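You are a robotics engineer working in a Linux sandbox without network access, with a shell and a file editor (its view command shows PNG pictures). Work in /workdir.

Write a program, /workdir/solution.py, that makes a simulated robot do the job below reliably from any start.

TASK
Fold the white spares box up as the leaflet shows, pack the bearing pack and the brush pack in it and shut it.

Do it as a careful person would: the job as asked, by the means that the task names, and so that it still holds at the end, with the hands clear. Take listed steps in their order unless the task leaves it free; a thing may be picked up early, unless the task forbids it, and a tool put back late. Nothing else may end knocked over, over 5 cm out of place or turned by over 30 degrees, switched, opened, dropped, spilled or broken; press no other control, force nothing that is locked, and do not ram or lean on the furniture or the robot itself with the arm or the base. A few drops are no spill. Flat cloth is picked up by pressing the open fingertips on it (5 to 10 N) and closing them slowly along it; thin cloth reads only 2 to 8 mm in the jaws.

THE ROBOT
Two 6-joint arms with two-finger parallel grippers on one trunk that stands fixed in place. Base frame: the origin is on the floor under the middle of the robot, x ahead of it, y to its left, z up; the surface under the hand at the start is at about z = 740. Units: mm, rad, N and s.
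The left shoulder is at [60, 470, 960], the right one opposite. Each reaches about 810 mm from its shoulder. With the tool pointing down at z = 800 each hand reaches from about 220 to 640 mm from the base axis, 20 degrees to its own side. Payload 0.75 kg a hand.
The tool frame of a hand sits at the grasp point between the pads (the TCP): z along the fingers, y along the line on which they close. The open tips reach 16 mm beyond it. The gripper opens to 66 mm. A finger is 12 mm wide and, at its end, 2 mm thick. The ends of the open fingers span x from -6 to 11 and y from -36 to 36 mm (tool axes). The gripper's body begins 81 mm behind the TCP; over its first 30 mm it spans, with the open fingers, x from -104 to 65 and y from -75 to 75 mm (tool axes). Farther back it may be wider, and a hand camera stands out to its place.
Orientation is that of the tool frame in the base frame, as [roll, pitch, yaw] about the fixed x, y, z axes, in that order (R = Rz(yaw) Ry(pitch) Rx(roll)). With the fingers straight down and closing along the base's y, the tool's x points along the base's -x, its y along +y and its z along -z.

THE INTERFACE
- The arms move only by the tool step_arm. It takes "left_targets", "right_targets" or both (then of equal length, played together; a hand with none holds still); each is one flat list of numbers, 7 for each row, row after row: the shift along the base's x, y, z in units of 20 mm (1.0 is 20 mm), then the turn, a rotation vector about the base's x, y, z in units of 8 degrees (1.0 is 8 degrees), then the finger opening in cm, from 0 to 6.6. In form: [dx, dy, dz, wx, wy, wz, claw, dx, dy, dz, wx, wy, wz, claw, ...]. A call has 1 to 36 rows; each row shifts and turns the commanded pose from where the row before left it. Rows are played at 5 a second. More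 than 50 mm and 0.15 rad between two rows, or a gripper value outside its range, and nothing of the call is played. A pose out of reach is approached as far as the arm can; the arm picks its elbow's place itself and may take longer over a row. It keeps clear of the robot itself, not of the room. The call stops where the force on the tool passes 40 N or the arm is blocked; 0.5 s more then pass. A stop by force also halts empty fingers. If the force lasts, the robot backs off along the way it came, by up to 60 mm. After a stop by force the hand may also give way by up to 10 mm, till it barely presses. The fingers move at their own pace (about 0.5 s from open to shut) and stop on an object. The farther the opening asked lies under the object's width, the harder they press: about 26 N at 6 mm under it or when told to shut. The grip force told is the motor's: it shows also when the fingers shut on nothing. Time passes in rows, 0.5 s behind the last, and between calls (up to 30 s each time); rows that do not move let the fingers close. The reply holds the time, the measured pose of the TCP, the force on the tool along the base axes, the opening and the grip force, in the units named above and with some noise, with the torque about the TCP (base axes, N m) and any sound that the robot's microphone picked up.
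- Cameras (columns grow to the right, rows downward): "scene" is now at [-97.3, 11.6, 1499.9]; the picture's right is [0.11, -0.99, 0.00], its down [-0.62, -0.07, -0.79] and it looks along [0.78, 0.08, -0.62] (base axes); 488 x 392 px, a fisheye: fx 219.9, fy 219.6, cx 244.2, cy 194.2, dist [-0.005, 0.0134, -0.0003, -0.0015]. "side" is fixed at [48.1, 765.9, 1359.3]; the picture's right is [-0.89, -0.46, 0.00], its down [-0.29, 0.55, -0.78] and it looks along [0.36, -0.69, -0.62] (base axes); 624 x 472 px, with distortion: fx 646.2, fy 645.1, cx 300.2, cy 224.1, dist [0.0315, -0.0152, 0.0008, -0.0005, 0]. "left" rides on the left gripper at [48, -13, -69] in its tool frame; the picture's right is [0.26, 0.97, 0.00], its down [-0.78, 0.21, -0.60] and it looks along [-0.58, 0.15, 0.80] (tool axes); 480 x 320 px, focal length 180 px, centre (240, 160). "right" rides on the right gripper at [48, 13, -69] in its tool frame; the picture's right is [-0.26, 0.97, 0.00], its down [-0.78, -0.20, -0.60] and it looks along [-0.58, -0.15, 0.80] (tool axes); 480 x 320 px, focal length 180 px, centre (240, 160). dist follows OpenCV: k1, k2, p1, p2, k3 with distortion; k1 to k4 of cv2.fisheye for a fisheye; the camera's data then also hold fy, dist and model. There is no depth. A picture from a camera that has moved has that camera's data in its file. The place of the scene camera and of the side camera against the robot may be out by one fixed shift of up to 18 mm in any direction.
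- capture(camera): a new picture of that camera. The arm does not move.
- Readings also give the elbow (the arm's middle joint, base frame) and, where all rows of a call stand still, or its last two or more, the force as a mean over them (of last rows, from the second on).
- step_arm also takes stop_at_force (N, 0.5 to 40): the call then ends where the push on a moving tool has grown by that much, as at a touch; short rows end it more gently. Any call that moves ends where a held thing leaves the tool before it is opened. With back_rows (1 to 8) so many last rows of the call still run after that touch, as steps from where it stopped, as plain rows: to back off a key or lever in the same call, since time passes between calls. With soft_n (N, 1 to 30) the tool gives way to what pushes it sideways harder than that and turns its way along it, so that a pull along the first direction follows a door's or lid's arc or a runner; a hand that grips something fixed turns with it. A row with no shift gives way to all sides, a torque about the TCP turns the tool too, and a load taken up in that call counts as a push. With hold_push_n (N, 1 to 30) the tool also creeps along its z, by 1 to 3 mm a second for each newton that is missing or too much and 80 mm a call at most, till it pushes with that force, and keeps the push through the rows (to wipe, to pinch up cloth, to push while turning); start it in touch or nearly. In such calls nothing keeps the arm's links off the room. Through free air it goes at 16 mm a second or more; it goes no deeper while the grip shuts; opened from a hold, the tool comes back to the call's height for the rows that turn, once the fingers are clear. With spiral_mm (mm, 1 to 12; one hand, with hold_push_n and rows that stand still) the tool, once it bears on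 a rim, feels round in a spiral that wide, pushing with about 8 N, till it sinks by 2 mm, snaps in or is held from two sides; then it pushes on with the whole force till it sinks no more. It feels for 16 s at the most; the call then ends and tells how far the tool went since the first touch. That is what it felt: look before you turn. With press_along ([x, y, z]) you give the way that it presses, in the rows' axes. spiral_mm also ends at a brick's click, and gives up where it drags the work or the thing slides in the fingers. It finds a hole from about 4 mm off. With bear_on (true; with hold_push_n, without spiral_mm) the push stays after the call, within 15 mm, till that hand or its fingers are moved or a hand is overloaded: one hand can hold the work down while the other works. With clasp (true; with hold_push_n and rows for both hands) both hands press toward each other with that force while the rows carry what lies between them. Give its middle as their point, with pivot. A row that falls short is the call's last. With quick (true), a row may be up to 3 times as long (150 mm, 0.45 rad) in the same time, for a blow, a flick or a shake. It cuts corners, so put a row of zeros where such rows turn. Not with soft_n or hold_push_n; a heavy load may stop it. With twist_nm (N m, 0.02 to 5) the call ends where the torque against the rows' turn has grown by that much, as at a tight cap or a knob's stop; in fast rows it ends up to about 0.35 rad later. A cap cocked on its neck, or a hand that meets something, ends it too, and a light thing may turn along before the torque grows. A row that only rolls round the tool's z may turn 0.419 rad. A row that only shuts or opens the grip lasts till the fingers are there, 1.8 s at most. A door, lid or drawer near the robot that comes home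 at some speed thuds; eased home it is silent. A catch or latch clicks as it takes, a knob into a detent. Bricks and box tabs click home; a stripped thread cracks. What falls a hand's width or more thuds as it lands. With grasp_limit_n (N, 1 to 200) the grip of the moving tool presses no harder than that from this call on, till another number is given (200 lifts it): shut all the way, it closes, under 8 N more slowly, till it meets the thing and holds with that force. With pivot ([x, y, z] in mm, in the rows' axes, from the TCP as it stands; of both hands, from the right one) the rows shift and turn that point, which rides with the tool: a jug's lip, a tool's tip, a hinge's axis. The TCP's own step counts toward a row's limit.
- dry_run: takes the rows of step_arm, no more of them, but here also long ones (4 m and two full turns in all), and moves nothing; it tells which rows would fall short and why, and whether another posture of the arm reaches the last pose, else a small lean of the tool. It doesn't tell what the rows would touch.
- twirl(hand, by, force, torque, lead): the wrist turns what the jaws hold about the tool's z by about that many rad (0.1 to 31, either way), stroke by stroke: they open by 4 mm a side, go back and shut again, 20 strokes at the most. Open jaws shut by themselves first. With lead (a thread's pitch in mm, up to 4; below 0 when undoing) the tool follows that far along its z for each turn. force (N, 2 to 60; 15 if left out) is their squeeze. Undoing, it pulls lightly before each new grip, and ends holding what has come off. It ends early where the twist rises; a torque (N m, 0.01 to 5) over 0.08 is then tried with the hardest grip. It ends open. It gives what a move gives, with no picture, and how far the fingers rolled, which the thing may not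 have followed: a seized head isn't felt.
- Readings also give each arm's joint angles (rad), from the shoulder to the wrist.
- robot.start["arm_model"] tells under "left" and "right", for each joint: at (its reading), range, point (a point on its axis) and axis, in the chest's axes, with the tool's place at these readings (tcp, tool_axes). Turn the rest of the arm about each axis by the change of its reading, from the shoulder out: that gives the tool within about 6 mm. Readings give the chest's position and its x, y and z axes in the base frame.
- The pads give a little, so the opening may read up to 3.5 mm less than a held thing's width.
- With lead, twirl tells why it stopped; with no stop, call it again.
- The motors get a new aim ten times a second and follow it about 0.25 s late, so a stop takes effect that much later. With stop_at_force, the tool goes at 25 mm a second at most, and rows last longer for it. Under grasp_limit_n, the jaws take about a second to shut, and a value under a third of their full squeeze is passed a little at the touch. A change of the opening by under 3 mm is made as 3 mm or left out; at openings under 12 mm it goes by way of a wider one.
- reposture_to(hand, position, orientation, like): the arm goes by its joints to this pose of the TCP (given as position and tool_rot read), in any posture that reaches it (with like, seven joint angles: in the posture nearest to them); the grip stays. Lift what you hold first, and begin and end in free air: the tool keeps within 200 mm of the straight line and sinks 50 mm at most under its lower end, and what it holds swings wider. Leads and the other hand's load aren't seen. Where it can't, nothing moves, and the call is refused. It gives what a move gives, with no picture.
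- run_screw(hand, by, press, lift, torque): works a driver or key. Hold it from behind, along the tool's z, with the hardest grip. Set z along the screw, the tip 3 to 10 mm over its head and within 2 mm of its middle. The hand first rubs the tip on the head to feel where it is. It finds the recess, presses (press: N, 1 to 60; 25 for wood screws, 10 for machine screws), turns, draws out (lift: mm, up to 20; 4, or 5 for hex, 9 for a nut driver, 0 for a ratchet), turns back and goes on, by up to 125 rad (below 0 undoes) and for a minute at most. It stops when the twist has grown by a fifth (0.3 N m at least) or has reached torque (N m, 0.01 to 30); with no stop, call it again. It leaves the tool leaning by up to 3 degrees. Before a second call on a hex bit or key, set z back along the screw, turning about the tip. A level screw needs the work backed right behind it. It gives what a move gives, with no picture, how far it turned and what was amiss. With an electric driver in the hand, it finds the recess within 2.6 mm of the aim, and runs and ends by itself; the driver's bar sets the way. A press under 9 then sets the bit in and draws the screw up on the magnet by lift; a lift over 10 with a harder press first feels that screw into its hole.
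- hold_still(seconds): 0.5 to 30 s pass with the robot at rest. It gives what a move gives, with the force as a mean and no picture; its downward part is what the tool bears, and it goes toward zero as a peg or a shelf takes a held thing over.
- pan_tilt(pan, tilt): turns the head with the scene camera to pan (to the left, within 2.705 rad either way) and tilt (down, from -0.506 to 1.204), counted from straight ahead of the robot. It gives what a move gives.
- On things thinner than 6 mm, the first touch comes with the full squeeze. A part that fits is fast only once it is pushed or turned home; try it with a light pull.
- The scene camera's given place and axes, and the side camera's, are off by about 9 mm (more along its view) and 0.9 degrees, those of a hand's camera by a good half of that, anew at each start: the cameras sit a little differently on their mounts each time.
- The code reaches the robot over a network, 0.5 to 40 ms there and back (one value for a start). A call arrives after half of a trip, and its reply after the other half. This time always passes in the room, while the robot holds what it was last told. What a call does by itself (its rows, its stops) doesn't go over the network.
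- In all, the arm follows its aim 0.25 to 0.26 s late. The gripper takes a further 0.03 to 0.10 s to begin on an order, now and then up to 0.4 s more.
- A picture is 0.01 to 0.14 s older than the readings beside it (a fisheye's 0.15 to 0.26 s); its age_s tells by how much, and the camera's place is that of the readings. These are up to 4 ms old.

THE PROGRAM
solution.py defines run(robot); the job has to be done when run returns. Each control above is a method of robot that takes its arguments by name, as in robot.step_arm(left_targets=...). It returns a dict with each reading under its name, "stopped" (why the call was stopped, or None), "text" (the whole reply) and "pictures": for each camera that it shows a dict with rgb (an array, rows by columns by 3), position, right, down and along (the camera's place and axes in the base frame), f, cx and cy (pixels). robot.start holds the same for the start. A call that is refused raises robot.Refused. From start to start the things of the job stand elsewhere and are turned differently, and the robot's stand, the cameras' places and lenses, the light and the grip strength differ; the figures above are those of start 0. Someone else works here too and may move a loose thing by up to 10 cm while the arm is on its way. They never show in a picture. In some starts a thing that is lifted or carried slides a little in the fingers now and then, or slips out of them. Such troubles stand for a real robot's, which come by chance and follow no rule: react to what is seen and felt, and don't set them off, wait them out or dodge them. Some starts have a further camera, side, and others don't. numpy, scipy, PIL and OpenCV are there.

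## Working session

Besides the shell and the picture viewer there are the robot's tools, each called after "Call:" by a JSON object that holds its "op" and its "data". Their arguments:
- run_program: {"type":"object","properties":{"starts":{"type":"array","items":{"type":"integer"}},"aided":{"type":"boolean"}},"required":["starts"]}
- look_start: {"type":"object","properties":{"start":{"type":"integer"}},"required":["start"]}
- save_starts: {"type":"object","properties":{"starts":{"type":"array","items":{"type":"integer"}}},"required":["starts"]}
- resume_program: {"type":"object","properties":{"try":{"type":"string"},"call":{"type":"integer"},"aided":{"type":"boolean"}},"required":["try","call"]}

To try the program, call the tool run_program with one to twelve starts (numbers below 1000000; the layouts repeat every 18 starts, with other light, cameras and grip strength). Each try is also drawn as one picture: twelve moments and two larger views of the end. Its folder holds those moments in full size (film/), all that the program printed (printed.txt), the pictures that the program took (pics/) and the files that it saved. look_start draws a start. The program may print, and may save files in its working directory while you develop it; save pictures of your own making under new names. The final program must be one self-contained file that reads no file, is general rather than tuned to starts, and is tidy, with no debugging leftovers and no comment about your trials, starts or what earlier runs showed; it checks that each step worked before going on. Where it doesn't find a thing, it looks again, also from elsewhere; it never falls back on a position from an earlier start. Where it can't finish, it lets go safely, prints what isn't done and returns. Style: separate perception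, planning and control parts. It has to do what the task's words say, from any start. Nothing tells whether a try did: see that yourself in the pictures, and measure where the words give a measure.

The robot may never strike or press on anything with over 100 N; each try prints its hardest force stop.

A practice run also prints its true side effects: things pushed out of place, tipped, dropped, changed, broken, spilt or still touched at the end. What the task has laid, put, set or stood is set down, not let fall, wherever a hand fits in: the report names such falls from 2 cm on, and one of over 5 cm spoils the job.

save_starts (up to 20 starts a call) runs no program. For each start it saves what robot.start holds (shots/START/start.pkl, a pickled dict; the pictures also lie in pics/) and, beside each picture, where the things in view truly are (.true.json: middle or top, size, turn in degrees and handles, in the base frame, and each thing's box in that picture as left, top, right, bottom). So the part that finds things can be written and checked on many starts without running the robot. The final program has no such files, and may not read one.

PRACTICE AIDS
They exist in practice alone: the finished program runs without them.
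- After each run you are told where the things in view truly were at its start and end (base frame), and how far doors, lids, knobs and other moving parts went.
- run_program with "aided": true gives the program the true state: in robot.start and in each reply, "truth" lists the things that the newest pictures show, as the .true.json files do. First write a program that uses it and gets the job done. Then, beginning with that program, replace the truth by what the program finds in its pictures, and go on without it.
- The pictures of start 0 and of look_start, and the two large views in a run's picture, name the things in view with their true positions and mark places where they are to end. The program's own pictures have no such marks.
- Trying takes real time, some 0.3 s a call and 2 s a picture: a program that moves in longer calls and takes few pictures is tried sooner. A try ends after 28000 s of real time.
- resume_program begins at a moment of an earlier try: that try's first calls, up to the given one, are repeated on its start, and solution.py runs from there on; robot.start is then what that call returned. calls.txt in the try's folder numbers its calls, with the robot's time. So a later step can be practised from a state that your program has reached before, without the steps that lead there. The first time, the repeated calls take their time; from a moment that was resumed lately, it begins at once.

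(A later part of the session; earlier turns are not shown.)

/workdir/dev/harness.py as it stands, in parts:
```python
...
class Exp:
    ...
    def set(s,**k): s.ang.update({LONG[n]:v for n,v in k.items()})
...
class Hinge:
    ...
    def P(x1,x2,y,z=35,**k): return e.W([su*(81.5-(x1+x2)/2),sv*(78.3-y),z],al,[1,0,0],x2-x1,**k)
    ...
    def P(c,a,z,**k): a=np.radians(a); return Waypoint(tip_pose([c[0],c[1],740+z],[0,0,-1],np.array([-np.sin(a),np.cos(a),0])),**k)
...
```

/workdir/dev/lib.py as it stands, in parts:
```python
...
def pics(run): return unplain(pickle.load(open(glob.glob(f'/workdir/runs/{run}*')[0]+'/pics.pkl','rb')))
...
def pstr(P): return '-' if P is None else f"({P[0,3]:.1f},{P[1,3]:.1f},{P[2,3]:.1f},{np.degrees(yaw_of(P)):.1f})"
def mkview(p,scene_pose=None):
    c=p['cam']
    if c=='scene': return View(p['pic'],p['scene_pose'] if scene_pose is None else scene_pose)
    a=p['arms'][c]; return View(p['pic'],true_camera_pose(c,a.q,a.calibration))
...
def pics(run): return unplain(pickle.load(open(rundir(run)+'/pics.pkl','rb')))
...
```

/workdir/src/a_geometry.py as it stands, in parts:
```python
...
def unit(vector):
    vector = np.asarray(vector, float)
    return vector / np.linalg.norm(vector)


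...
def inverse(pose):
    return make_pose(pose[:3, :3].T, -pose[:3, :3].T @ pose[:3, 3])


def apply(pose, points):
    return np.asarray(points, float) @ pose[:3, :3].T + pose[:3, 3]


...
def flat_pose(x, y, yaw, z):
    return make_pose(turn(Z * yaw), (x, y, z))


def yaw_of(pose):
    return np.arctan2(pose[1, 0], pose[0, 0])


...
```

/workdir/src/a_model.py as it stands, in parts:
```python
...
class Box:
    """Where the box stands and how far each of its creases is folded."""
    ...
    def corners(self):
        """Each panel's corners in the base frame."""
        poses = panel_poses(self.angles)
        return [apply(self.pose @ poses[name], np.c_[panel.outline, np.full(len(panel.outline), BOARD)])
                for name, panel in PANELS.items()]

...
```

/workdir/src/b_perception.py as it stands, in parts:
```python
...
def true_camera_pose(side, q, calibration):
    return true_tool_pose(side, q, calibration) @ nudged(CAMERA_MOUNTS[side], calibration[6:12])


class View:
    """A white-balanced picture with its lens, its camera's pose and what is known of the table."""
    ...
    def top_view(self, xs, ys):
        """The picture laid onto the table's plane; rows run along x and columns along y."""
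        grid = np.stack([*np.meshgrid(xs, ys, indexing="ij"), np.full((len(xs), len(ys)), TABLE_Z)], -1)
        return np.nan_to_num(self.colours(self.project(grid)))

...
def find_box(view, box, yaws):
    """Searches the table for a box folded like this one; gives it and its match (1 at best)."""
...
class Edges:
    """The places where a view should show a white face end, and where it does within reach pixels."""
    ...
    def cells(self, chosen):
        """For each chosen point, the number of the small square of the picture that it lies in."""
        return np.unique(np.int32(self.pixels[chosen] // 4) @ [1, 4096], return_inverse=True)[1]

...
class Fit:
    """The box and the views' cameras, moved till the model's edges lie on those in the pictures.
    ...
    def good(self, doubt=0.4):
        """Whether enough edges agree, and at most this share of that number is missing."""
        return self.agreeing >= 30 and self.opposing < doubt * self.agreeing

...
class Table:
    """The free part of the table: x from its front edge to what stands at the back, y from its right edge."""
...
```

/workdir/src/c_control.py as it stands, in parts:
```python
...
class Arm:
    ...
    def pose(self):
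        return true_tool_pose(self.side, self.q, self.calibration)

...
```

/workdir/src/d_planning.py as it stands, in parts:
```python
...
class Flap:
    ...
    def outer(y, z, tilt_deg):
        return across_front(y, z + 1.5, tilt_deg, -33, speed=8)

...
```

```bash
cd /workdir && cat > tmp/t12.py <<'E'
import sys; sys.path.insert(0,'/workdir/dev')
from lib import *
for run in sorted(glob.glob('/workdir/runs/05[01]_*')):
    r=run.split('/')[-1]
    try: P=pics(r)
    except Exception as e: print(r,e); continue
    v=View(P[0]['pic']); b,m=find_box(v,Box(flat_pose(420,100,0,740)),np.radians(np.arange(-180,180,4))); T=Table(v,b)
    out=[]
    seen=set()
    for p in P[1:]:
        if p['cam']=='scene': break
        box=p['box']; first=p['cam'] not in seen; seen.add(p['cam'])
        v=mkview(p)
        if first: box=find_box(v,box,yaw_of(box.pose)+np.radians(np.arange(-15,16,3)))[0]
        v.table=T; f=Fit([v],box,1e-3,{},14 if first else 8); v.table=None; e=Edges(v,f.box,3)
        out.append(f"{f.agreeing}/{len(set(e.cells(e.opposing)))}>{f.opposing}"+('' if f.good() else '!'))
    print(r,pstr(b.pose),'%.2f'%m,T.near,T.right,T.far.min(),' '.join(out),flush=True)
E
python tmp/t12.py
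```

```text
050_start18 (438.0,106.5,740.0,-12.0) 0.76 248.0 -536.0 628.0 145/15>15 141/12>12 81/3>3 81/23>23 164/11>11 146/28>28 82/10>10 120/13>13 90/6>6 72/6>6 134/12>12 109/5>5 100/4>4
050_start25 (489.9,90.5,740.0,12.0) 0.74 244.0 -564.0 616.0 132/24>24 120/21>18 81/10>3 64/15>13 155/35>8 78/32>9 63/12>2 104/10>9 91/29>11 98/26>6 79/23>23 75/27>24 97/26>20 88/24>24
050_start26 (395.9,153.3,740.0,-4.0) 0.85 224.0 -524.0 600.0 127/13>13 142/14>14 75/10>10 79/12>12 148/11>11 75/13>13 167/5>5 96/14>14 101/8>8 79/8>8 139/11>11 111/7>7 94/4>4
050_start27 (399.9,45.3,740.0,-4.0) 0.75 252.0 -568.0 644.0 133/9>9 148/10>10 80/5>4 70/8>8 132/8>8 70/3>3 174/11>11 115/20>20 99/11>11 77/5>5 154/16>16 98/6>6 97/6>5
050_start29 (471.1,61.7,740.0,-8.0) 0.87 256.0 -564.0 648.0 138/11>11 157/16>16 89/3>3 89/12>12 168/11>11 101/8>8 104/9>9 114/8>8 116/19>19 102/10>10 80/6>6 144/13>13 122/12>12 102/6>6
050_start34 (448.7,89.7,740.0,8.0) 0.68 248.0 -552.0 612.0 144/14>14 140/13>13 84/1>1 62/19>19 184/10>10 67/13>13 150/6>6 163/13>13 98/10>10 92/6>6 139/11>11 158/10>10 117/6>6
050_start37 (439.9,113.3,740.0,4.0) 0.69 332.0 -488.0 692.0 94/17>17 110/10>10 74/1>1 59/15>7 105/13>13 72/7>7 109/7>7 99/9>9 89/11>9 77/10>6 83/6>6 77/7>7 102/5>3
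050_start39 (443.1,97.7,740.0,-8.0) 0.78 296.0 -564.0 664.0 145/19>19 166/18>18 78/1>1 88/13>13 160/11>11 115/20>20 97/12>12 135/16>16 94/8>8 77/8>8 140/12>12 95/7>7 88/6>4
050_start49 (430.4,71.2,740.0,-28.0) 0.83 276.0 -560.0 648.0 120/9>9 135/14>14 122/10>8 83/7>5 131/12>7 127/21>21 129/14>10 98/7>7 79/7>4 74/7>5 126/8>8 119/7>6 83/5>5
050_start53 (427.9,89.3,740.0,-4.0) 0.73 296.0 -572.0 668.0 144/17>17 149/12>12 77/1>1 86/34>8 158/15>15 91/26>17 134/7>7 118/17>17 96/9>9 70/4>4 120/13>13 101/6>6 93/7>4
051_start25 (489.9,90.5,740.0,12.0) 0.72 244.0 -560.0 616.0 129/24>24 140/14>7 74/12>1 63/20>18 147/38>9 76/32>9 61/16>4 99/10>10 94/31>11 100/29>6 79/20>20 74/27>22 96/25>17 91/21>21
051_start26 (395.9,153.3,740.0,-4.0) 0.84 224.0 -524.0 600.0 127/11>11 139/15>15 77/7>7 76/9>9 152/8>8 73/12>12 169/5>5 97/16>16 101/7>7 79/6>6 136/9>9 114/9>9 94/5>5
051_start27 (399.9,45.3,740.0,-4.0) 0.75 252.0 -568.0 644.0 136/10>10 146/12>12 82/6>4 72/6>6 135/6>6 72/1>1 180/16>16 113/18>18 105/12>12 79/5>5 150/15>15 100/6>6 99/6>5
051_start40 (377.3,62.1,740.0,32.0) 0.68 244.0 -560.0 608.0 110/21>5 105/7>7 81/2>2 62/17>13 106/2>2 87/30>29 127/4>4 134/7>5 110/13>10 74/4>3 84/3>3 137/7>2 80/6>4
051_start41 (472.7,161.7,740.0,8.0) 0.72 236.0 -512.0 608.0 117/45>45 127/21>21 73/14>13 92/17>17 129/34>28 60/16>15 80/9>9 92/38>34 82/41>30 63/31>27! 69/30>15 77/28>13 99/27>27
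051_start42 (309.9,190.5,740.0,12.0) 0.62 220.0 -504.0 544.0 101/22>19 101/26>8 56/11>11 66/25>6 92/13>12 75/10>4 125/29>6 116/49>11 113/10>5 67/6>5 78/12>12 119/8>8 100/8>4
051_start46 (427.0,148.5,740.0,-24.0) 0.85 244.0 -544.0 664.0 134/12>12 129/9>9 84/10>10 99/13>13 126/8>8 157/23>23 87/14>14 72/7>7 84/11>11 81/9>9 118/8>8 139/7>7 91/6>6
051_start48 (433.4,171.2,740.0,28.0) 0.78 236.0 -536.0 636.0 138/7>7 140/9>8 92/1>1 101/6>6 167/14>11 100/1>1 94/1>1 102/5>5 144/9>8 88/3>2 93/3>3 89/7>7 79/6>6
051_start53 (427.9,89.3,740.0,-4.0) 0.72 296.0 -572.0 668.0 137/17>17 146/16>16 76/1>1 84/31>8 160/15>15 90/29>19 134/7>7 119/16>16 93/10>10 71/4>4 119/12>12 97/6>6 95/7>4
051_start55 (467.9,93.3,740.0,4.0) 0.67 348.0 -512.0 724.0 93/19>17 107/12>11 72/5>5 56/8>7 105/7>6 85/2>2 104/7>6 105/13>13 89/7>6 81/9>6 83/9>9 76/8>8 107/8>5
```

```bash
cd /workdir && ls runs | grep -E "start(5|23|41)$"; python - <<'E'
import sys; sys.path.insert(0,'/workdir/dev')
from lib import *
P=pics('051_start41')
for k,t in P[0]['truth'].items():
    if 'now' not in t: print(k,t)
v=View(P[0]['pic']); b,m=find_box(v,Box(flat_pose(420,100,0,740)),np.radians(np.arange(-180,180,4))); T=Table(v,b)
print(T.far[::3]); print(T.ys[::3])
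xs, ys = np.arange(180, 900, 1.), np.arange(-400, 500, 1.)
top=np.uint8(np.clip(v.top_view(xs,ys)*230,0,255))[...,::-1].copy()
for y,x in zip(T.ys,T.far): cv2.circle(top,(int(y+400),int(x-180)),1,(0,0,255),-1)
for c in b.corners(): cv2.polylines(top,[np.int32(c[:,1::-1]-[-400,180])],True,(0,255,0),1)
cv2.imwrite('/workdir/tmp/m.png',top[::-1,::-1])
E
```

```text
048_start23
051_start41
white spares box {'name': 'white spares box', 'centre': [464.0, 157.0, 741.0], 'size': [163.0, 163.0, 3.0], 'yaw': 9.0, 'tilt': 0, 'foot_top_z': [740.0, 743.0], 'n': 3}
bearing pack {'name': 'bearing pack', 'centre': [294.0, -107.0, 748.0], 'size': [100.0, 48.0, 17.0], 'yaw': -16.0, 'tilt': 0, 'foot_top_z': [740.0, 757.0], 'n': 3}
inside {'name': 'white spares box inside', 'top': [463.0, 158.0, 743.0], 'size': [136.0, 126.0], 'yaw': 9.0, 'n': 3}
brush pack {'name': 'brush pack', 'centre': [549.0, -115.0, 748.0], 'size': [84.0, 42.0, 17.0], 'yaw': -26.0, 'tilt': 0, 'foot_top_z': [740.0, 757.0], 'n': 3}
[896. 896. 896. 896. 896. 896. 896. 896. 896. 896. 896. 896. 896. 896. 896. 896. 896. 896. 896. 896. 896. 896. 896. 644. 632. 632. 628. 628. 636. 640. 640. 640. 636. 636. 636. 632. 632. 632. 628.
 628. 624. 624. 624. 620. 620. 616. 616. 616. 612. 612. 612. 612. 612. 612. 612. 608. 608. 608.]
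[-296. -284. -272. -260. -248. -236. -224. -212. -200. -188. -176. -164. -152. -140. -128. -116. -104.  -92.  -80.  -68.  -56.  -44.  -32.  -20.   -8.    4.   16.   28.   40.   52.   64.   76.   88.
  100.  112.  124.  136.  148.  160.  172.  184.  196.  208.  220.  232.  244.  256.  268.  280.  292.  304.  316.  328.  340.  352.  364.  376.  388.]
```

View /workdir/tmp/m.png

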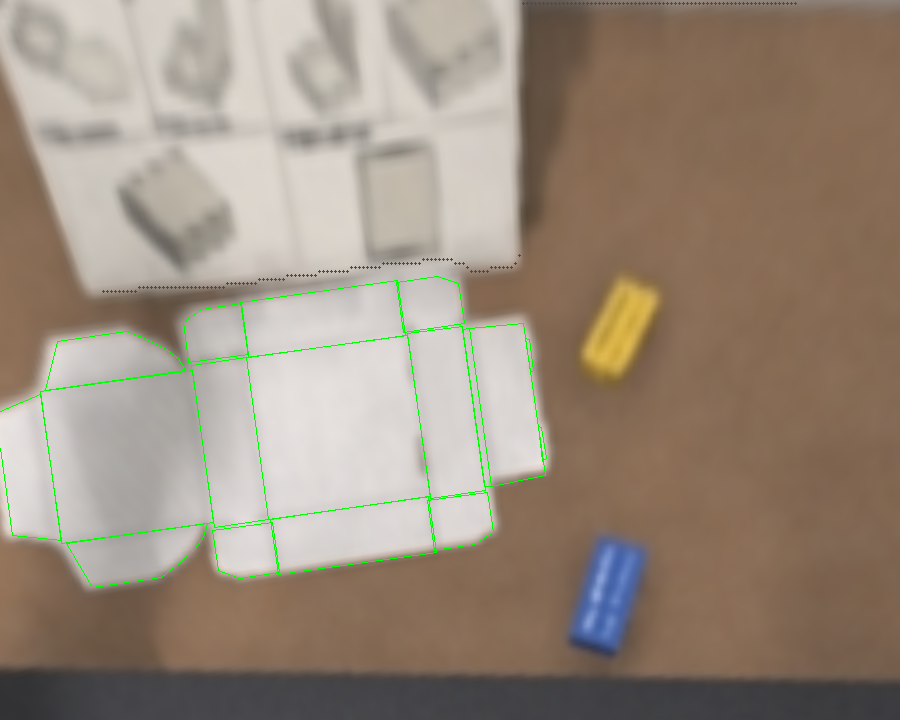

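```bash
cd /workdir && python - <<'E'
import sys; sys.path.insert(0,'/workdir/dev')
from lib import *
P=pics('051_start41')
R=[p for p in P if p['cam']=='right'][:7]
px={1:(273.6,158.6),2:(202,201),4:(96,117),5:(230.7,187)}
px={0:(273.6,158.6),1:(202,201),3:(96,117),4:(230.7,187)}
A=np.zeros((3,3));b=np.zeros(3); rays=[]
for i,uv in px.items():
    p=R[i]; v=mkview(p); box=R[-1]['box']; v.pose=true_camera_pose('right',p['arms']['right'].q,R[-1]['arms']['right'].calibration)
    f=Fit([v],box,1e-3,{},8); print(f.agreeing,f.opposing,v.pose[:3,3])
    d=unit(v.pose[:3,:3]@np.r_[(np.array(uv)-v.centre)/v.focal,1]); M=np.eye(3)-np.outer(d,d); A+=M; b+=M@v.pose[:3,3]; rays.append((v.pose[:3,3],M))
x=np.linalg.solve(A,b); print(x,[np.linalg.norm(M@(x-o)).round(1) for o,M in rays], apply(inverse(box.pose),x))
E
```

```text
79 10 [ 312.9  -29.4 1081.6]
93 38 [298.8  43.8 984.9]
63 30 [447.5 -92.7 896.8]
71 30 [293.9  19.8 926.5]
[616.1 -19.1 743.1] [np.float64(2.6), np.float64(2.1), np.float64(1.4), np.float64(0.5)] [ 127.4 -197.2    2.9]
```

```bash
cd /workdir && cat src/a_geometry.py src/a_model.py; cat dev/wrap.py | head -150; awk 'length>120{print FILENAME": "FNR": "length}' src/*.py; python -m pyflakes --version 2>&1 | head -1
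```

```text
"""Folds the white spares box, packs the bearing pack and the brush pack in it and shuts it.

Units are mm, rad and N; names that end in _deg and the box's fold angles are in degrees.
The box frame has its origin on the table under the middle of the box's floor, with x toward
the box's right side, y toward its lid and z up.
"""
import contextlib
import copy
import itertools

import cv2
import numpy as np
from scipy.ndimage import map_coordinates
from scipy.optimize import least_squares
from scipy.spatial.transform import Rotation

SIDES = ("left", "right")
X, Y, Z = np.eye(3)


class Failure(Exception):
    """A step of the job that could not be done."""


# ------------------------------------------------------------------------------------------------
# Geometry and arm kinematics
# ------------------------------------------------------------------------------------------------

def unit(vector):
    vector = np.asarray(vector, float)
    return vector / np.linalg.norm(vector)


def turn(rotvec):
    return cv2.Rodrigues(np.asarray(rotvec, float))[0]


def rotvec_of(matrix):
    return Rotation.from_matrix(matrix).as_rotvec()


def wrap(angle):
    return (angle + np.pi) % (2 * np.pi) - np.pi


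def make_pose(rotation=np.eye(3), position=(0, 0, 0)):
    pose = np.eye(4)
    pose[:3, :3], pose[:3, 3] = rotation, position
    return pose


def inverse(pose):
    return make_pose(pose[:3, :3].T, -pose[:3, :3].T @ pose[:3, 3])


def apply(pose, points):
    return np.asarray(points, float) @ pose[:3, :3].T + pose[:3, 3]


def nudged(pose, step):
    """The pose shifted by step[:3] and turned about its own origin by the vector step[3:]."""
    return make_pose(turn(step[3:]) @ pose[:3, :3], pose[:3, 3] + step[:3])


def step_between(start, end):
    return np.r_[end[:3, 3] - start[:3, 3], rotvec_of(end[:3, :3] @ start[:3, :3].T)]


def flat_pose(x, y, yaw, z):
    return make_pose(turn(Z * yaw), (x, y, z))


def yaw_of(pose):
    return np.arctan2(pose[1, 0], pose[0, 0])


def turned_like(pose, model):
    """The pose, or the pose turned half round, whichever is nearer to the model."""
    return pose if pose[:3, 0] @ model[:3, 0] > 0 else pose @ flat_pose(0, 0, np.pi, 0)


SHOULDERS = {"left": np.array([60.0, 470.0, 960.0]), "right": np.array([60.0, -470.0, 960.0])}
JOINT_SIGNS = {"left": np.array([-1, 1, 1, -1, 1, -1]), "right": np.ones(6)}
JOINT_LOW = np.array([-3.054, -1.815, 0.035, -3.054, -1.832, -3.054])
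JOINT_HIGH = np.array([3.054, 1.221, 3.106, 3.054, 2.199, 3.054])
UPPER_ARM, FOREARM, HAND_LENGTH = np.array([60.0, 0.0, 300.0]), 300.0, 199.8
TOOL_AXES = np.array([[0.0, 0.0, 1.0], [0.0, 1.0, 0.0], [-1.0, 0.0, 0.0]])
TIP_REACH = 16.0


def arm_chain(side, q):
    """The tool's pose, and each joint's axis and a point on it."""
    shoulder = SHOULDERS[side]
    waist = turn(Z * q[0])
    elbow = shoulder + waist @ turn(Y * q[1]) @ UPPER_ARM
    forearm = waist @ turn(Y * (q[1] + q[2] - np.pi / 2))
    wrist = elbow + forearm[:, 0] * FOREARM
    rolled = forearm @ turn(X * q[3])
    tool = rolled @ turn(Y * q[4]) @ turn(X * q[5]) @ TOOL_AXES
    axes = np.array([Z, waist[:, 1], waist[:, 1], forearm[:, 0], rolled[:, 1], tool[:, 2]])
    points = np.array([shoulder, shoulder, elbow, wrist, wrist, wrist])
    return make_pose(tool, wrist + tool[:, 2] * HAND_LENGTH), axes, points


def tool_pose(side, q):
    return arm_chain(side, q)[0]


def joint_angles(side, pose, like=None):
    """Inverse kinematics with the elbow up; None where the wrist is out of reach."""
    wrist = pose[:3, 3] - pose[:3, 2] * HAND_LENGTH - SHOULDERS[side]
    upper, out, far = np.linalg.norm(UPPER_ARM), np.hypot(*wrist[:2]), np.linalg.norm(wrist)
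    cosine = (upper ** 2 + far ** 2 - FOREARM ** 2) / (2 * upper * far)
    if abs(cosine) > 1:
        return None
    heading = np.arctan2(wrist[1], wrist[0])
    rise = np.arctan2(wrist[2], out) + np.arccos(cosine)
    lean = np.pi / 2 - rise - np.arctan2(UPPER_ARM[0], UPPER_ARM[2])
    dip = -np.arctan2(wrist[2] - upper * np.sin(rise), out - upper * np.cos(rise))
    rest = (turn(Z * heading) @ turn(Y * dip)).T @ pose[:3, :3] @ TOOL_AXES.T
    q = np.array([heading, lean, dip - lean + np.pi / 2, np.arctan2(rest[1, 0], -rest[2, 0]),
                  np.arccos(np.clip(rest[0, 0], -1, 1)), np.arctan2(rest[0, 1], rest[0, 2])])
    if like is not None:
        flipped = np.r_[q[:3], wrap(q[3] + np.pi), -q[4], wrap(q[5] + np.pi)]
        if np.abs(flipped - like).sum() < np.abs(q - like).sum():
            return flipped
    return q


def tip_pose(tip, along, across):
    """The tool's pose with the fingertips at tip, the fingers along one way and closing across."""
    along = unit(along)
    across = unit(across - along * np.dot(across, along))
    rotation = np.column_stack([np.cross(across, along), across, along])
    return make_pose(rotation, np.asarray(tip, float) - TIP_REACH * along)


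def tip_of(pose):
    return pose[:3, 3] + TIP_REACH * pose[:3, 2]


# ------------------------------------------------------------------------------------------------
# Models of the box, the packs and the hands
# ------------------------------------------------------------------------------------------------

TABLE_Z, BOARD, RIM_SPACING = 740.0, 2.9, 6.0
PACK_SIZES = {"bearing pack": np.array([100.0, 48.0, 17.0]), "brush pack": np.array([84.0, 42.0, 17.0])}


def mirrored(half):
    return half + [(-x, y) for x, y in half[::-1]]


class Panel:
    """One panel of the blank: its outline when flat, and the crease that joins it to its parent."""

    def __init__(self, parent, hinge, outward, outline, flip=(1, 1)):
        self.parent = parent
        self.hinge = np.r_[np.multiply(hinge, flip), BOARD / 2]
        self.outward = np.r_[np.multiply(outward, flip), 0.0]
        self.axis = np.cross(self.outward, Z)
        self.outline = np.multiply(outline, flip, dtype=float)[::flip[0] * flip[1]]
        self.depth = ((self.outline - self.hinge[:2]) @ self.outward[:2]).max()
        self.sides = np.roll(self.outline, -1, 0) - self.outline
        self.normals = np.c_[self.sides[:, 1], -self.sides[:, 0]] / np.linalg.norm(self.sides, axis=1)[:, None]
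        self.limits = (self.outline * self.normals).sum(1)

    def outside(self, points):
        """How far points of the flat blank lie outside the panel; negative inside."""
        return (points[..., :2] @ self.normals.T - self.limits).max(-1)


def blank_panels():
    """All panels, parents first. Outlines are convex and run counter-clockwise."""
    panels = {"floor": Panel(None, (0, 0), (1, 0), mirrored([(81.5, -81.6), (81.5, 81.6)]))}
    for name, hinge, outward, parent, half in (
            ("front wall", -81.6, -1, "floor", [(83, -136.7), (83, -81.6)]),
            ("wall top", -136.7, -1, "front wall", [(79.5, -143.4), (79.5, -136.7)]),
            ("inner wall", -143.4, -1, "wall top", [(76.5, -198), (79.5, -143.4)]),
            ("back wall", 81.6, 1, "floor", [(82, 81.6), (82, 136.5)]),
            ("lid", 136.5, 1, "back wall", [(77, 136.5), (77, 290)]),
            ("lid flap", 290, 1, "lid", [(73.5, 290), (61.5, 338)])):
        panels[name] = Panel(parent, (0, hinge), (0, outward), mirrored(half))
    for side, x in (("left", -1), ("right", 1)):
        panels[f"{side} side"] = Panel(
            "floor", (81.5, 0), (1, 0), [(81.5, -79.5), (137.5, -79.5), (137.5, 79.5), (81.5, 79.5)], (x, 1))
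        panels[f"{side} lid wing"] = Panel(
            "lid", (77, 214), (1, 0),
            [(77, 143), (90, 149), (100, 158), (112, 175), (124.5, 196), (124.5, 266), (77, 285)], (x, 1))
        panels[f"{side} tab"] = Panel(
            "inner wall", (44, -198), (0, -1), [(29, -201.5), (60, -201.5), (62, -198), (27, -198)], (x, 1))
        for end, y in (("front", -1), ("back", 1)):
            panels[f"{side} {end} ear"] = Panel(
                f"{side} side", (110, 78.3), (0, 1),
                [(85, 78.3), (135.5, 78.3), (135.5, 119), (125.5, 139), (85, 139)], (x, y))
    return panels


PANELS = blank_panels()


def lineage(name):
    """The panel and all panels between it and the floor."""
    return [name] + lineage(PANELS[name].parent) if name else []


def panel_poses(angles):
    """For each panel, the motion in the box frame that takes it from flat to these fold angles."""
    poses = {None: np.eye(4)}
    for name, panel in PANELS.items():
        poses[name] = poses[panel.parent]
        if angles.get(name):
            rotation = turn(panel.axis * np.radians(angles[name]))
            poses[name] = poses[name] @ make_pose(rotation, panel.hinge - rotation @ panel.hinge)
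    return poses


class Rim:
    """Points along a panel's outline, with their outward normals and whether the board is cut there."""

    def __init__(self, name):
        panel, points, normals = PANELS[name], [], []
        for start, side, normal in zip(panel.outline, panel.sides, panel.normals):
            length = np.linalg.norm(side)
            if length > 8:
                shares = np.linspace(3, length - 3, max(2, int(length / RIM_SPACING))) / length
                points += [np.r_[start + share * side, 0] for share in shares]
                normals += [np.r_[normal, 0]] * len(shares)
        self.points, self.normals = np.array(points), np.array(normals)
        beyond = self.points + 1.5 * self.normals
        self.cut = np.all([other.outside(beyond) > 0 for other in PANELS.values()], axis=0)


RIMS = {name: Rim(name) for name in PANELS}


class Box:
    """Where the box stands and how far each of its creases is folded."""

    def __init__(self, pose, angles=()):
        self.pose, self.angles = pose, dict.fromkeys(PANELS, 0.0)
        self.angles.update(angles)

    def folded(self, angles):
        return Box(self.pose, {**self.angles, **angles})

    def corners(self):
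        """Each panel's corners in the base frame."""
        poses = panel_poses(self.angles)
        return [apply(self.pose @ poses[name], np.c_[panel.outline, np.full(len(panel.outline), BOARD)])
                for name, panel in PANELS.items()]

    def rim_points(self, names=PANELS):
        poses = panel_poses(self.angles)
        return np.vstack([apply(self.pose @ poses[name], RIMS[name].points + Z * BOARD) for name in names])


def cuboid_corners(size):
    """The corners of a cuboid that stands centred on the origin."""
    return np.array(list(itertools.product((-0.5, 0.5), (-0.5, 0.5), (0, 1)))) * size


def hand_blocks(side, opening):
    """Blocks that enclose a hand, as (low corner, high corner) in the tool frame."""
    camera = -13 if side == "left" else 13
    blocks = [((-20, -77, 90), (28, 77, 116)), ((20, camera - 14, 83), (64, camera + 14, 112)),
              ((-42, -24, 100), (24, 24, 152)), ((-118, -26, 114), (-42, 26, 156)),
              ((-32, -32, 152), (32, 32, 235))]
    for low, high in ((0, 8), (8, 18), (18, 32), (32, 50), (50, 90)):
        middle = (low + high) / 2
        wide, inner, outer = 6 + 0.33 * middle, opening / 2 + 0.085 * middle, opening / 2 + 2 + min(middle / 2, 25)
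        blocks += [((-wide, inner, low), (wide, outer, high)), ((-wide, -outer, low), (wide, -inner, high))]
    return np.sort(np.array(blocks, float) * [1, 1, -1] + [0, 0, TIP_REACH], axis=1)


def outside_blocks(blocks, points):
    """The distance from each point to the nearest block; negative inside."""
    beyond = np.maximum(blocks[:, 0] - points[..., None, :], points[..., None, :] - blocks[:, 1])
    return (np.linalg.norm(np.maximum(beyond, 0), axis=-1) + np.minimum(beyond.max(-1), 0)).min(-1)


def block_points(blocks):
    """For each block, its corners and the middles between them."""
    shares = np.array(list(itertools.product((0, 0.5, 1), repeat=3)))
    return blocks[:, None, 0] + shares * (blocks[:, None, 1] - blocks[:, None, 0])


# ================= DEV WRAPPER =================
import pickle, time, traceback, glob, os
np.set_printoptions(suppress=True,precision=1,linewidth=220)
SHORT={'left side':'L','right side':'R','left front ear':'LF','right front ear':'RF','left back ear':'LB','right back ear':'RB','front wall':'F','wall top':'T','inner wall':'I','back wall':'B','lid':'D','left lid wing':'LW','right lid wing':'RW','lid flap':'K'}
class Stop(Exception): pass
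class Proxy:
    def __init__(s,robot):
        s._r=robot; s.start=robot.start; s.Refused=robot.Refused; s.n=0; s.pics=[]; s.th={}; s.tag=''; s.f=open('log.txt','w'); s.last=robot.start; s.upd(robot.start); s.job=None; s.t0=time.time(); s.rec=[]
    def upd(s,r):
        for t in r.get('truth') or []: s.th[t['name'].replace('white spares box ','')]=dict(t,n=s.n)
    def log(s,*a): print(f"#{s.n} t{s.last.get('clock',0):.0f} r{time.time()-s.t0:.0f}",*a,file=s.f,flush=True)
    def angles(s): return ' '.join(f"{SHORT.get(n,n)}={t['now']:.0f}" for n,t in s.th.items() if 'now' in t and abs(t['now'])>0.5)
    def truebox(s):
        th=s.th; P={'left side':(-81.5,0),'right side':(81.5,0),'front wall':(0,-81.5),'back wall':(0,81.5),'white spares box':(0,0)}
        ks=[k for k in P if k in th]
        if not ks: return None
        n=max(th[k]['n'] for k in ks); ks=[k for k in ks if th[k]['n']==n]
        if len(ks)<2:
            b=th['white spares box']; return flat_pose(b['centre'][0],b['centre'][1],np.radians(b['yaw']),740)
        A=np.array([P[k] for k in ks]); B=np.array([th[k].get('pivot',th[k]['centre'])[:2] for k in ks])
        a=A-A.mean(0); b=B-B.mean(0); yaw=np.arctan2((a[:,0]*b[:,1]-a[:,1]*b[:,0]).sum(),(a*b).sum())
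        return flat_pose(*(B.mean(0)-turn(Z*yaw)[:2,:2]@A.mean(0)),yaw,740)
    def __getattr__(s,name):
        if name.startswith('__'): raise AttributeError(name)
        def call(**k):
            r=getattr(s._r,name)(**k); s.n+=1; s.upd(r)
            if name=='capture':
                j=s.job; c=k['camera']
                s.pics.append(dict(tag=s.tag,cam=c,n=s.n,pic=r['pictures'][c],truth=copy.deepcopy(s.th),box=copy.deepcopy(j.box),scene_pose=j.scene_pose,
                    arms={h:copy.deepcopy(j.hands[h]) for h in SIDES}))
            elif name!='dry_run':
                s.last=r; s.rec.append((s.n,name,k,{a:b for a,b in r.items() if a not in('pictures','truth')}))
                extra=[l for l in r['text'].split('\n') if not l.startswith(('clock','left_','right_','chest','head','left joints','right joints','stops so far'))]
                if extra: s.log('   !!',*extra)
            return r
        return call
def pstr(P): return '-' if P is None else f"({P[0,3]:.1f},{P[1,3]:.1f},{P[2,3]:.1f},{np.degrees(yaw_of(P)):.1f})"
def plain(o):
    if isinstance(o,(Box,Arm,Table)): return {'__c':type(o).__name__,**{k:plain(v) for k,v in vars(o).items()}}
    if isinstance(o,dict): return {k:plain(v) for k,v in o.items()}
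    if isinstance(o,list): return [plain(v) for v in o]
    return o
def unplain(o):
    if isinstance(o,dict):
        d={k:unplain(v) for k,v in o.items()}
        if '__c' in d:
            c=globals()[d.pop('__c')]; x=c.__new__(c); vars(x).update(d); return x
        return d
    if isinstance(o,list): return [unplain(v) for v in o]
    return o
class DevJob(Job):
    depth=0
    def __init__(s,robot):
        r=Proxy(robot); super().__init__(r); r.job=s; s.log=r.log
        move=s.hands.move
        def logged(free=True,options=None,**paths):
            ok=move(free,options,**paths)
            Ti=inverse(s.box.pose) if s.box else np.eye(4); o=''
            for h in paths:
                a=s.hands[h]; tip=apply(Ti,tip_of(a.pose))
                o+=f" {h[0]} tip{tip} lag{tip-apply(Ti,tip_of(a.target))} F{(Ti[:3,:3]@a.force).round()} w{a.width:.1f}"
            s.log('    ','free' if free else 'TOUCH',o,'|',r.angles() if not free else '', '' if ok else 'STOPPED')
            return ok
        s.hands.move=logged
    def report(s,tag):
        r=s.robot; tb=r.truebox(); d=''
        if tb is not None and s.box is not None: d=str((step_between(tb,s.box.pose)*[1,1,1,57,57,57])[[0,1,2,5]])
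        s.log('  >>',tag,pstr(s.box.pose) if s.box else '','err',d,' '.join(f"{SHORT[n]}={a:.0f}/{r.th.get(n,{}).get('now',np.nan):.0f}" for n,a in (s.box.angles.items() if s.box else ()) if n in SHORT and (abs(a)>0.5 or abs(r.th.get(n,{}).get('now',0))>2)))
    def save(s,name):
        s.hands.wait(0.5)
        d={k:v for k,v in vars(s).items() if k not in('robot','hands','planner','log')}
        pickle.dump(plain(dict(job=d,arms=s.hands.arms,table=s.planner.table,n=s.robot.n,th=s.robot.th)),open(f"ck_{s.robot.n}.pkl",'wb')); s.log('CHECKPOINT',name,'call',s.robot.n)
    def load(s,run,n):
        d=unplain(pickle.load(open(f'/workdir/runs/{run}/ck_{n}.pkl','rb')))
        vars(s).update(d['job']); s.hands.arms=d['arms']; s.planner.table=d['table']; s.robot.n=d['n']; s.robot.th=d['th']
    def finish(s):
        pickle.dump(plain(s.robot.pics),open('pics.pkl','wb')); pickle.dump(s.robot.rec,open('rec.pkl','wb'))
def traced(name,report=False,save=False):
    f=getattr(Job,name,None)
    if f is None: return
    def g(s,*a,**k):
        tag=name+' '+' '.join(str(x) for x in a if isinstance(x,(str,int,float)))
        s.robot.tag=tag
        if save:
            if STOP and tag.startswith(STOP): s.save(tag); raise Stop()
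            s.save(tag)
        elif not report: s.log('--',tag)
        t=time.process_time()
        try: out=f(s,*a,**k)
        except Failure as e: s.log('  FAIL in',tag,':',e); raise
        if report: s.report(tag+(' cpu%.1f'%(time.process_time()-t))+(' -> '+pstr(out) if isinstance(out,np.ndarray) and out.shape==(4,4) else ''))
        return out
    setattr(DevJob,name,g)
for _n in TRACE_REPORT: traced(_n,report=True)
for _n in TRACE_SAVE: traced(_n,save=True)
for _n in TRACE_PLAIN: traced(_n)
_Fit=Fit.__init__
def _fit(s,*a,**k):
    _Fit(s,*a,**k)
    if JOB: JOB[0].log('      fit',s.agreeing,s.opposing)
JOB=[]
Fit.__init__=_fit
_run=run
def run(robot):
    job=DevJob(robot); JOB[:]=[job]
    if RESUME:
        clock=lambda r,n:next(x[3]['clock'] for x in pickle.load(open(f'/workdir/runs/{r}/rec.pkl','rb')) if x[0]==n)
        job.load(*min(RESUME,key=lambda c:abs(clock(*c)-robot.start['clock'])))
    try:
        if 'experiment' in globals(): experiment(job)
        else: job.do_all(SKIP)
    except Stop: job.log('STOP')
    except Exception: job.log(traceback.format_exc()[-1500:]); print('EXC')
    job.report('end')
    job.finish()
src/c_control.py: 85: 129
src/c_control.py: 205: 124
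src/d_planning.py: 289: 121
src/d_planning.py: 349: 123
src/d_planning.py: 405: 122
src/e_job.py: 134: 121
python3.13: No module named pyflakes
```

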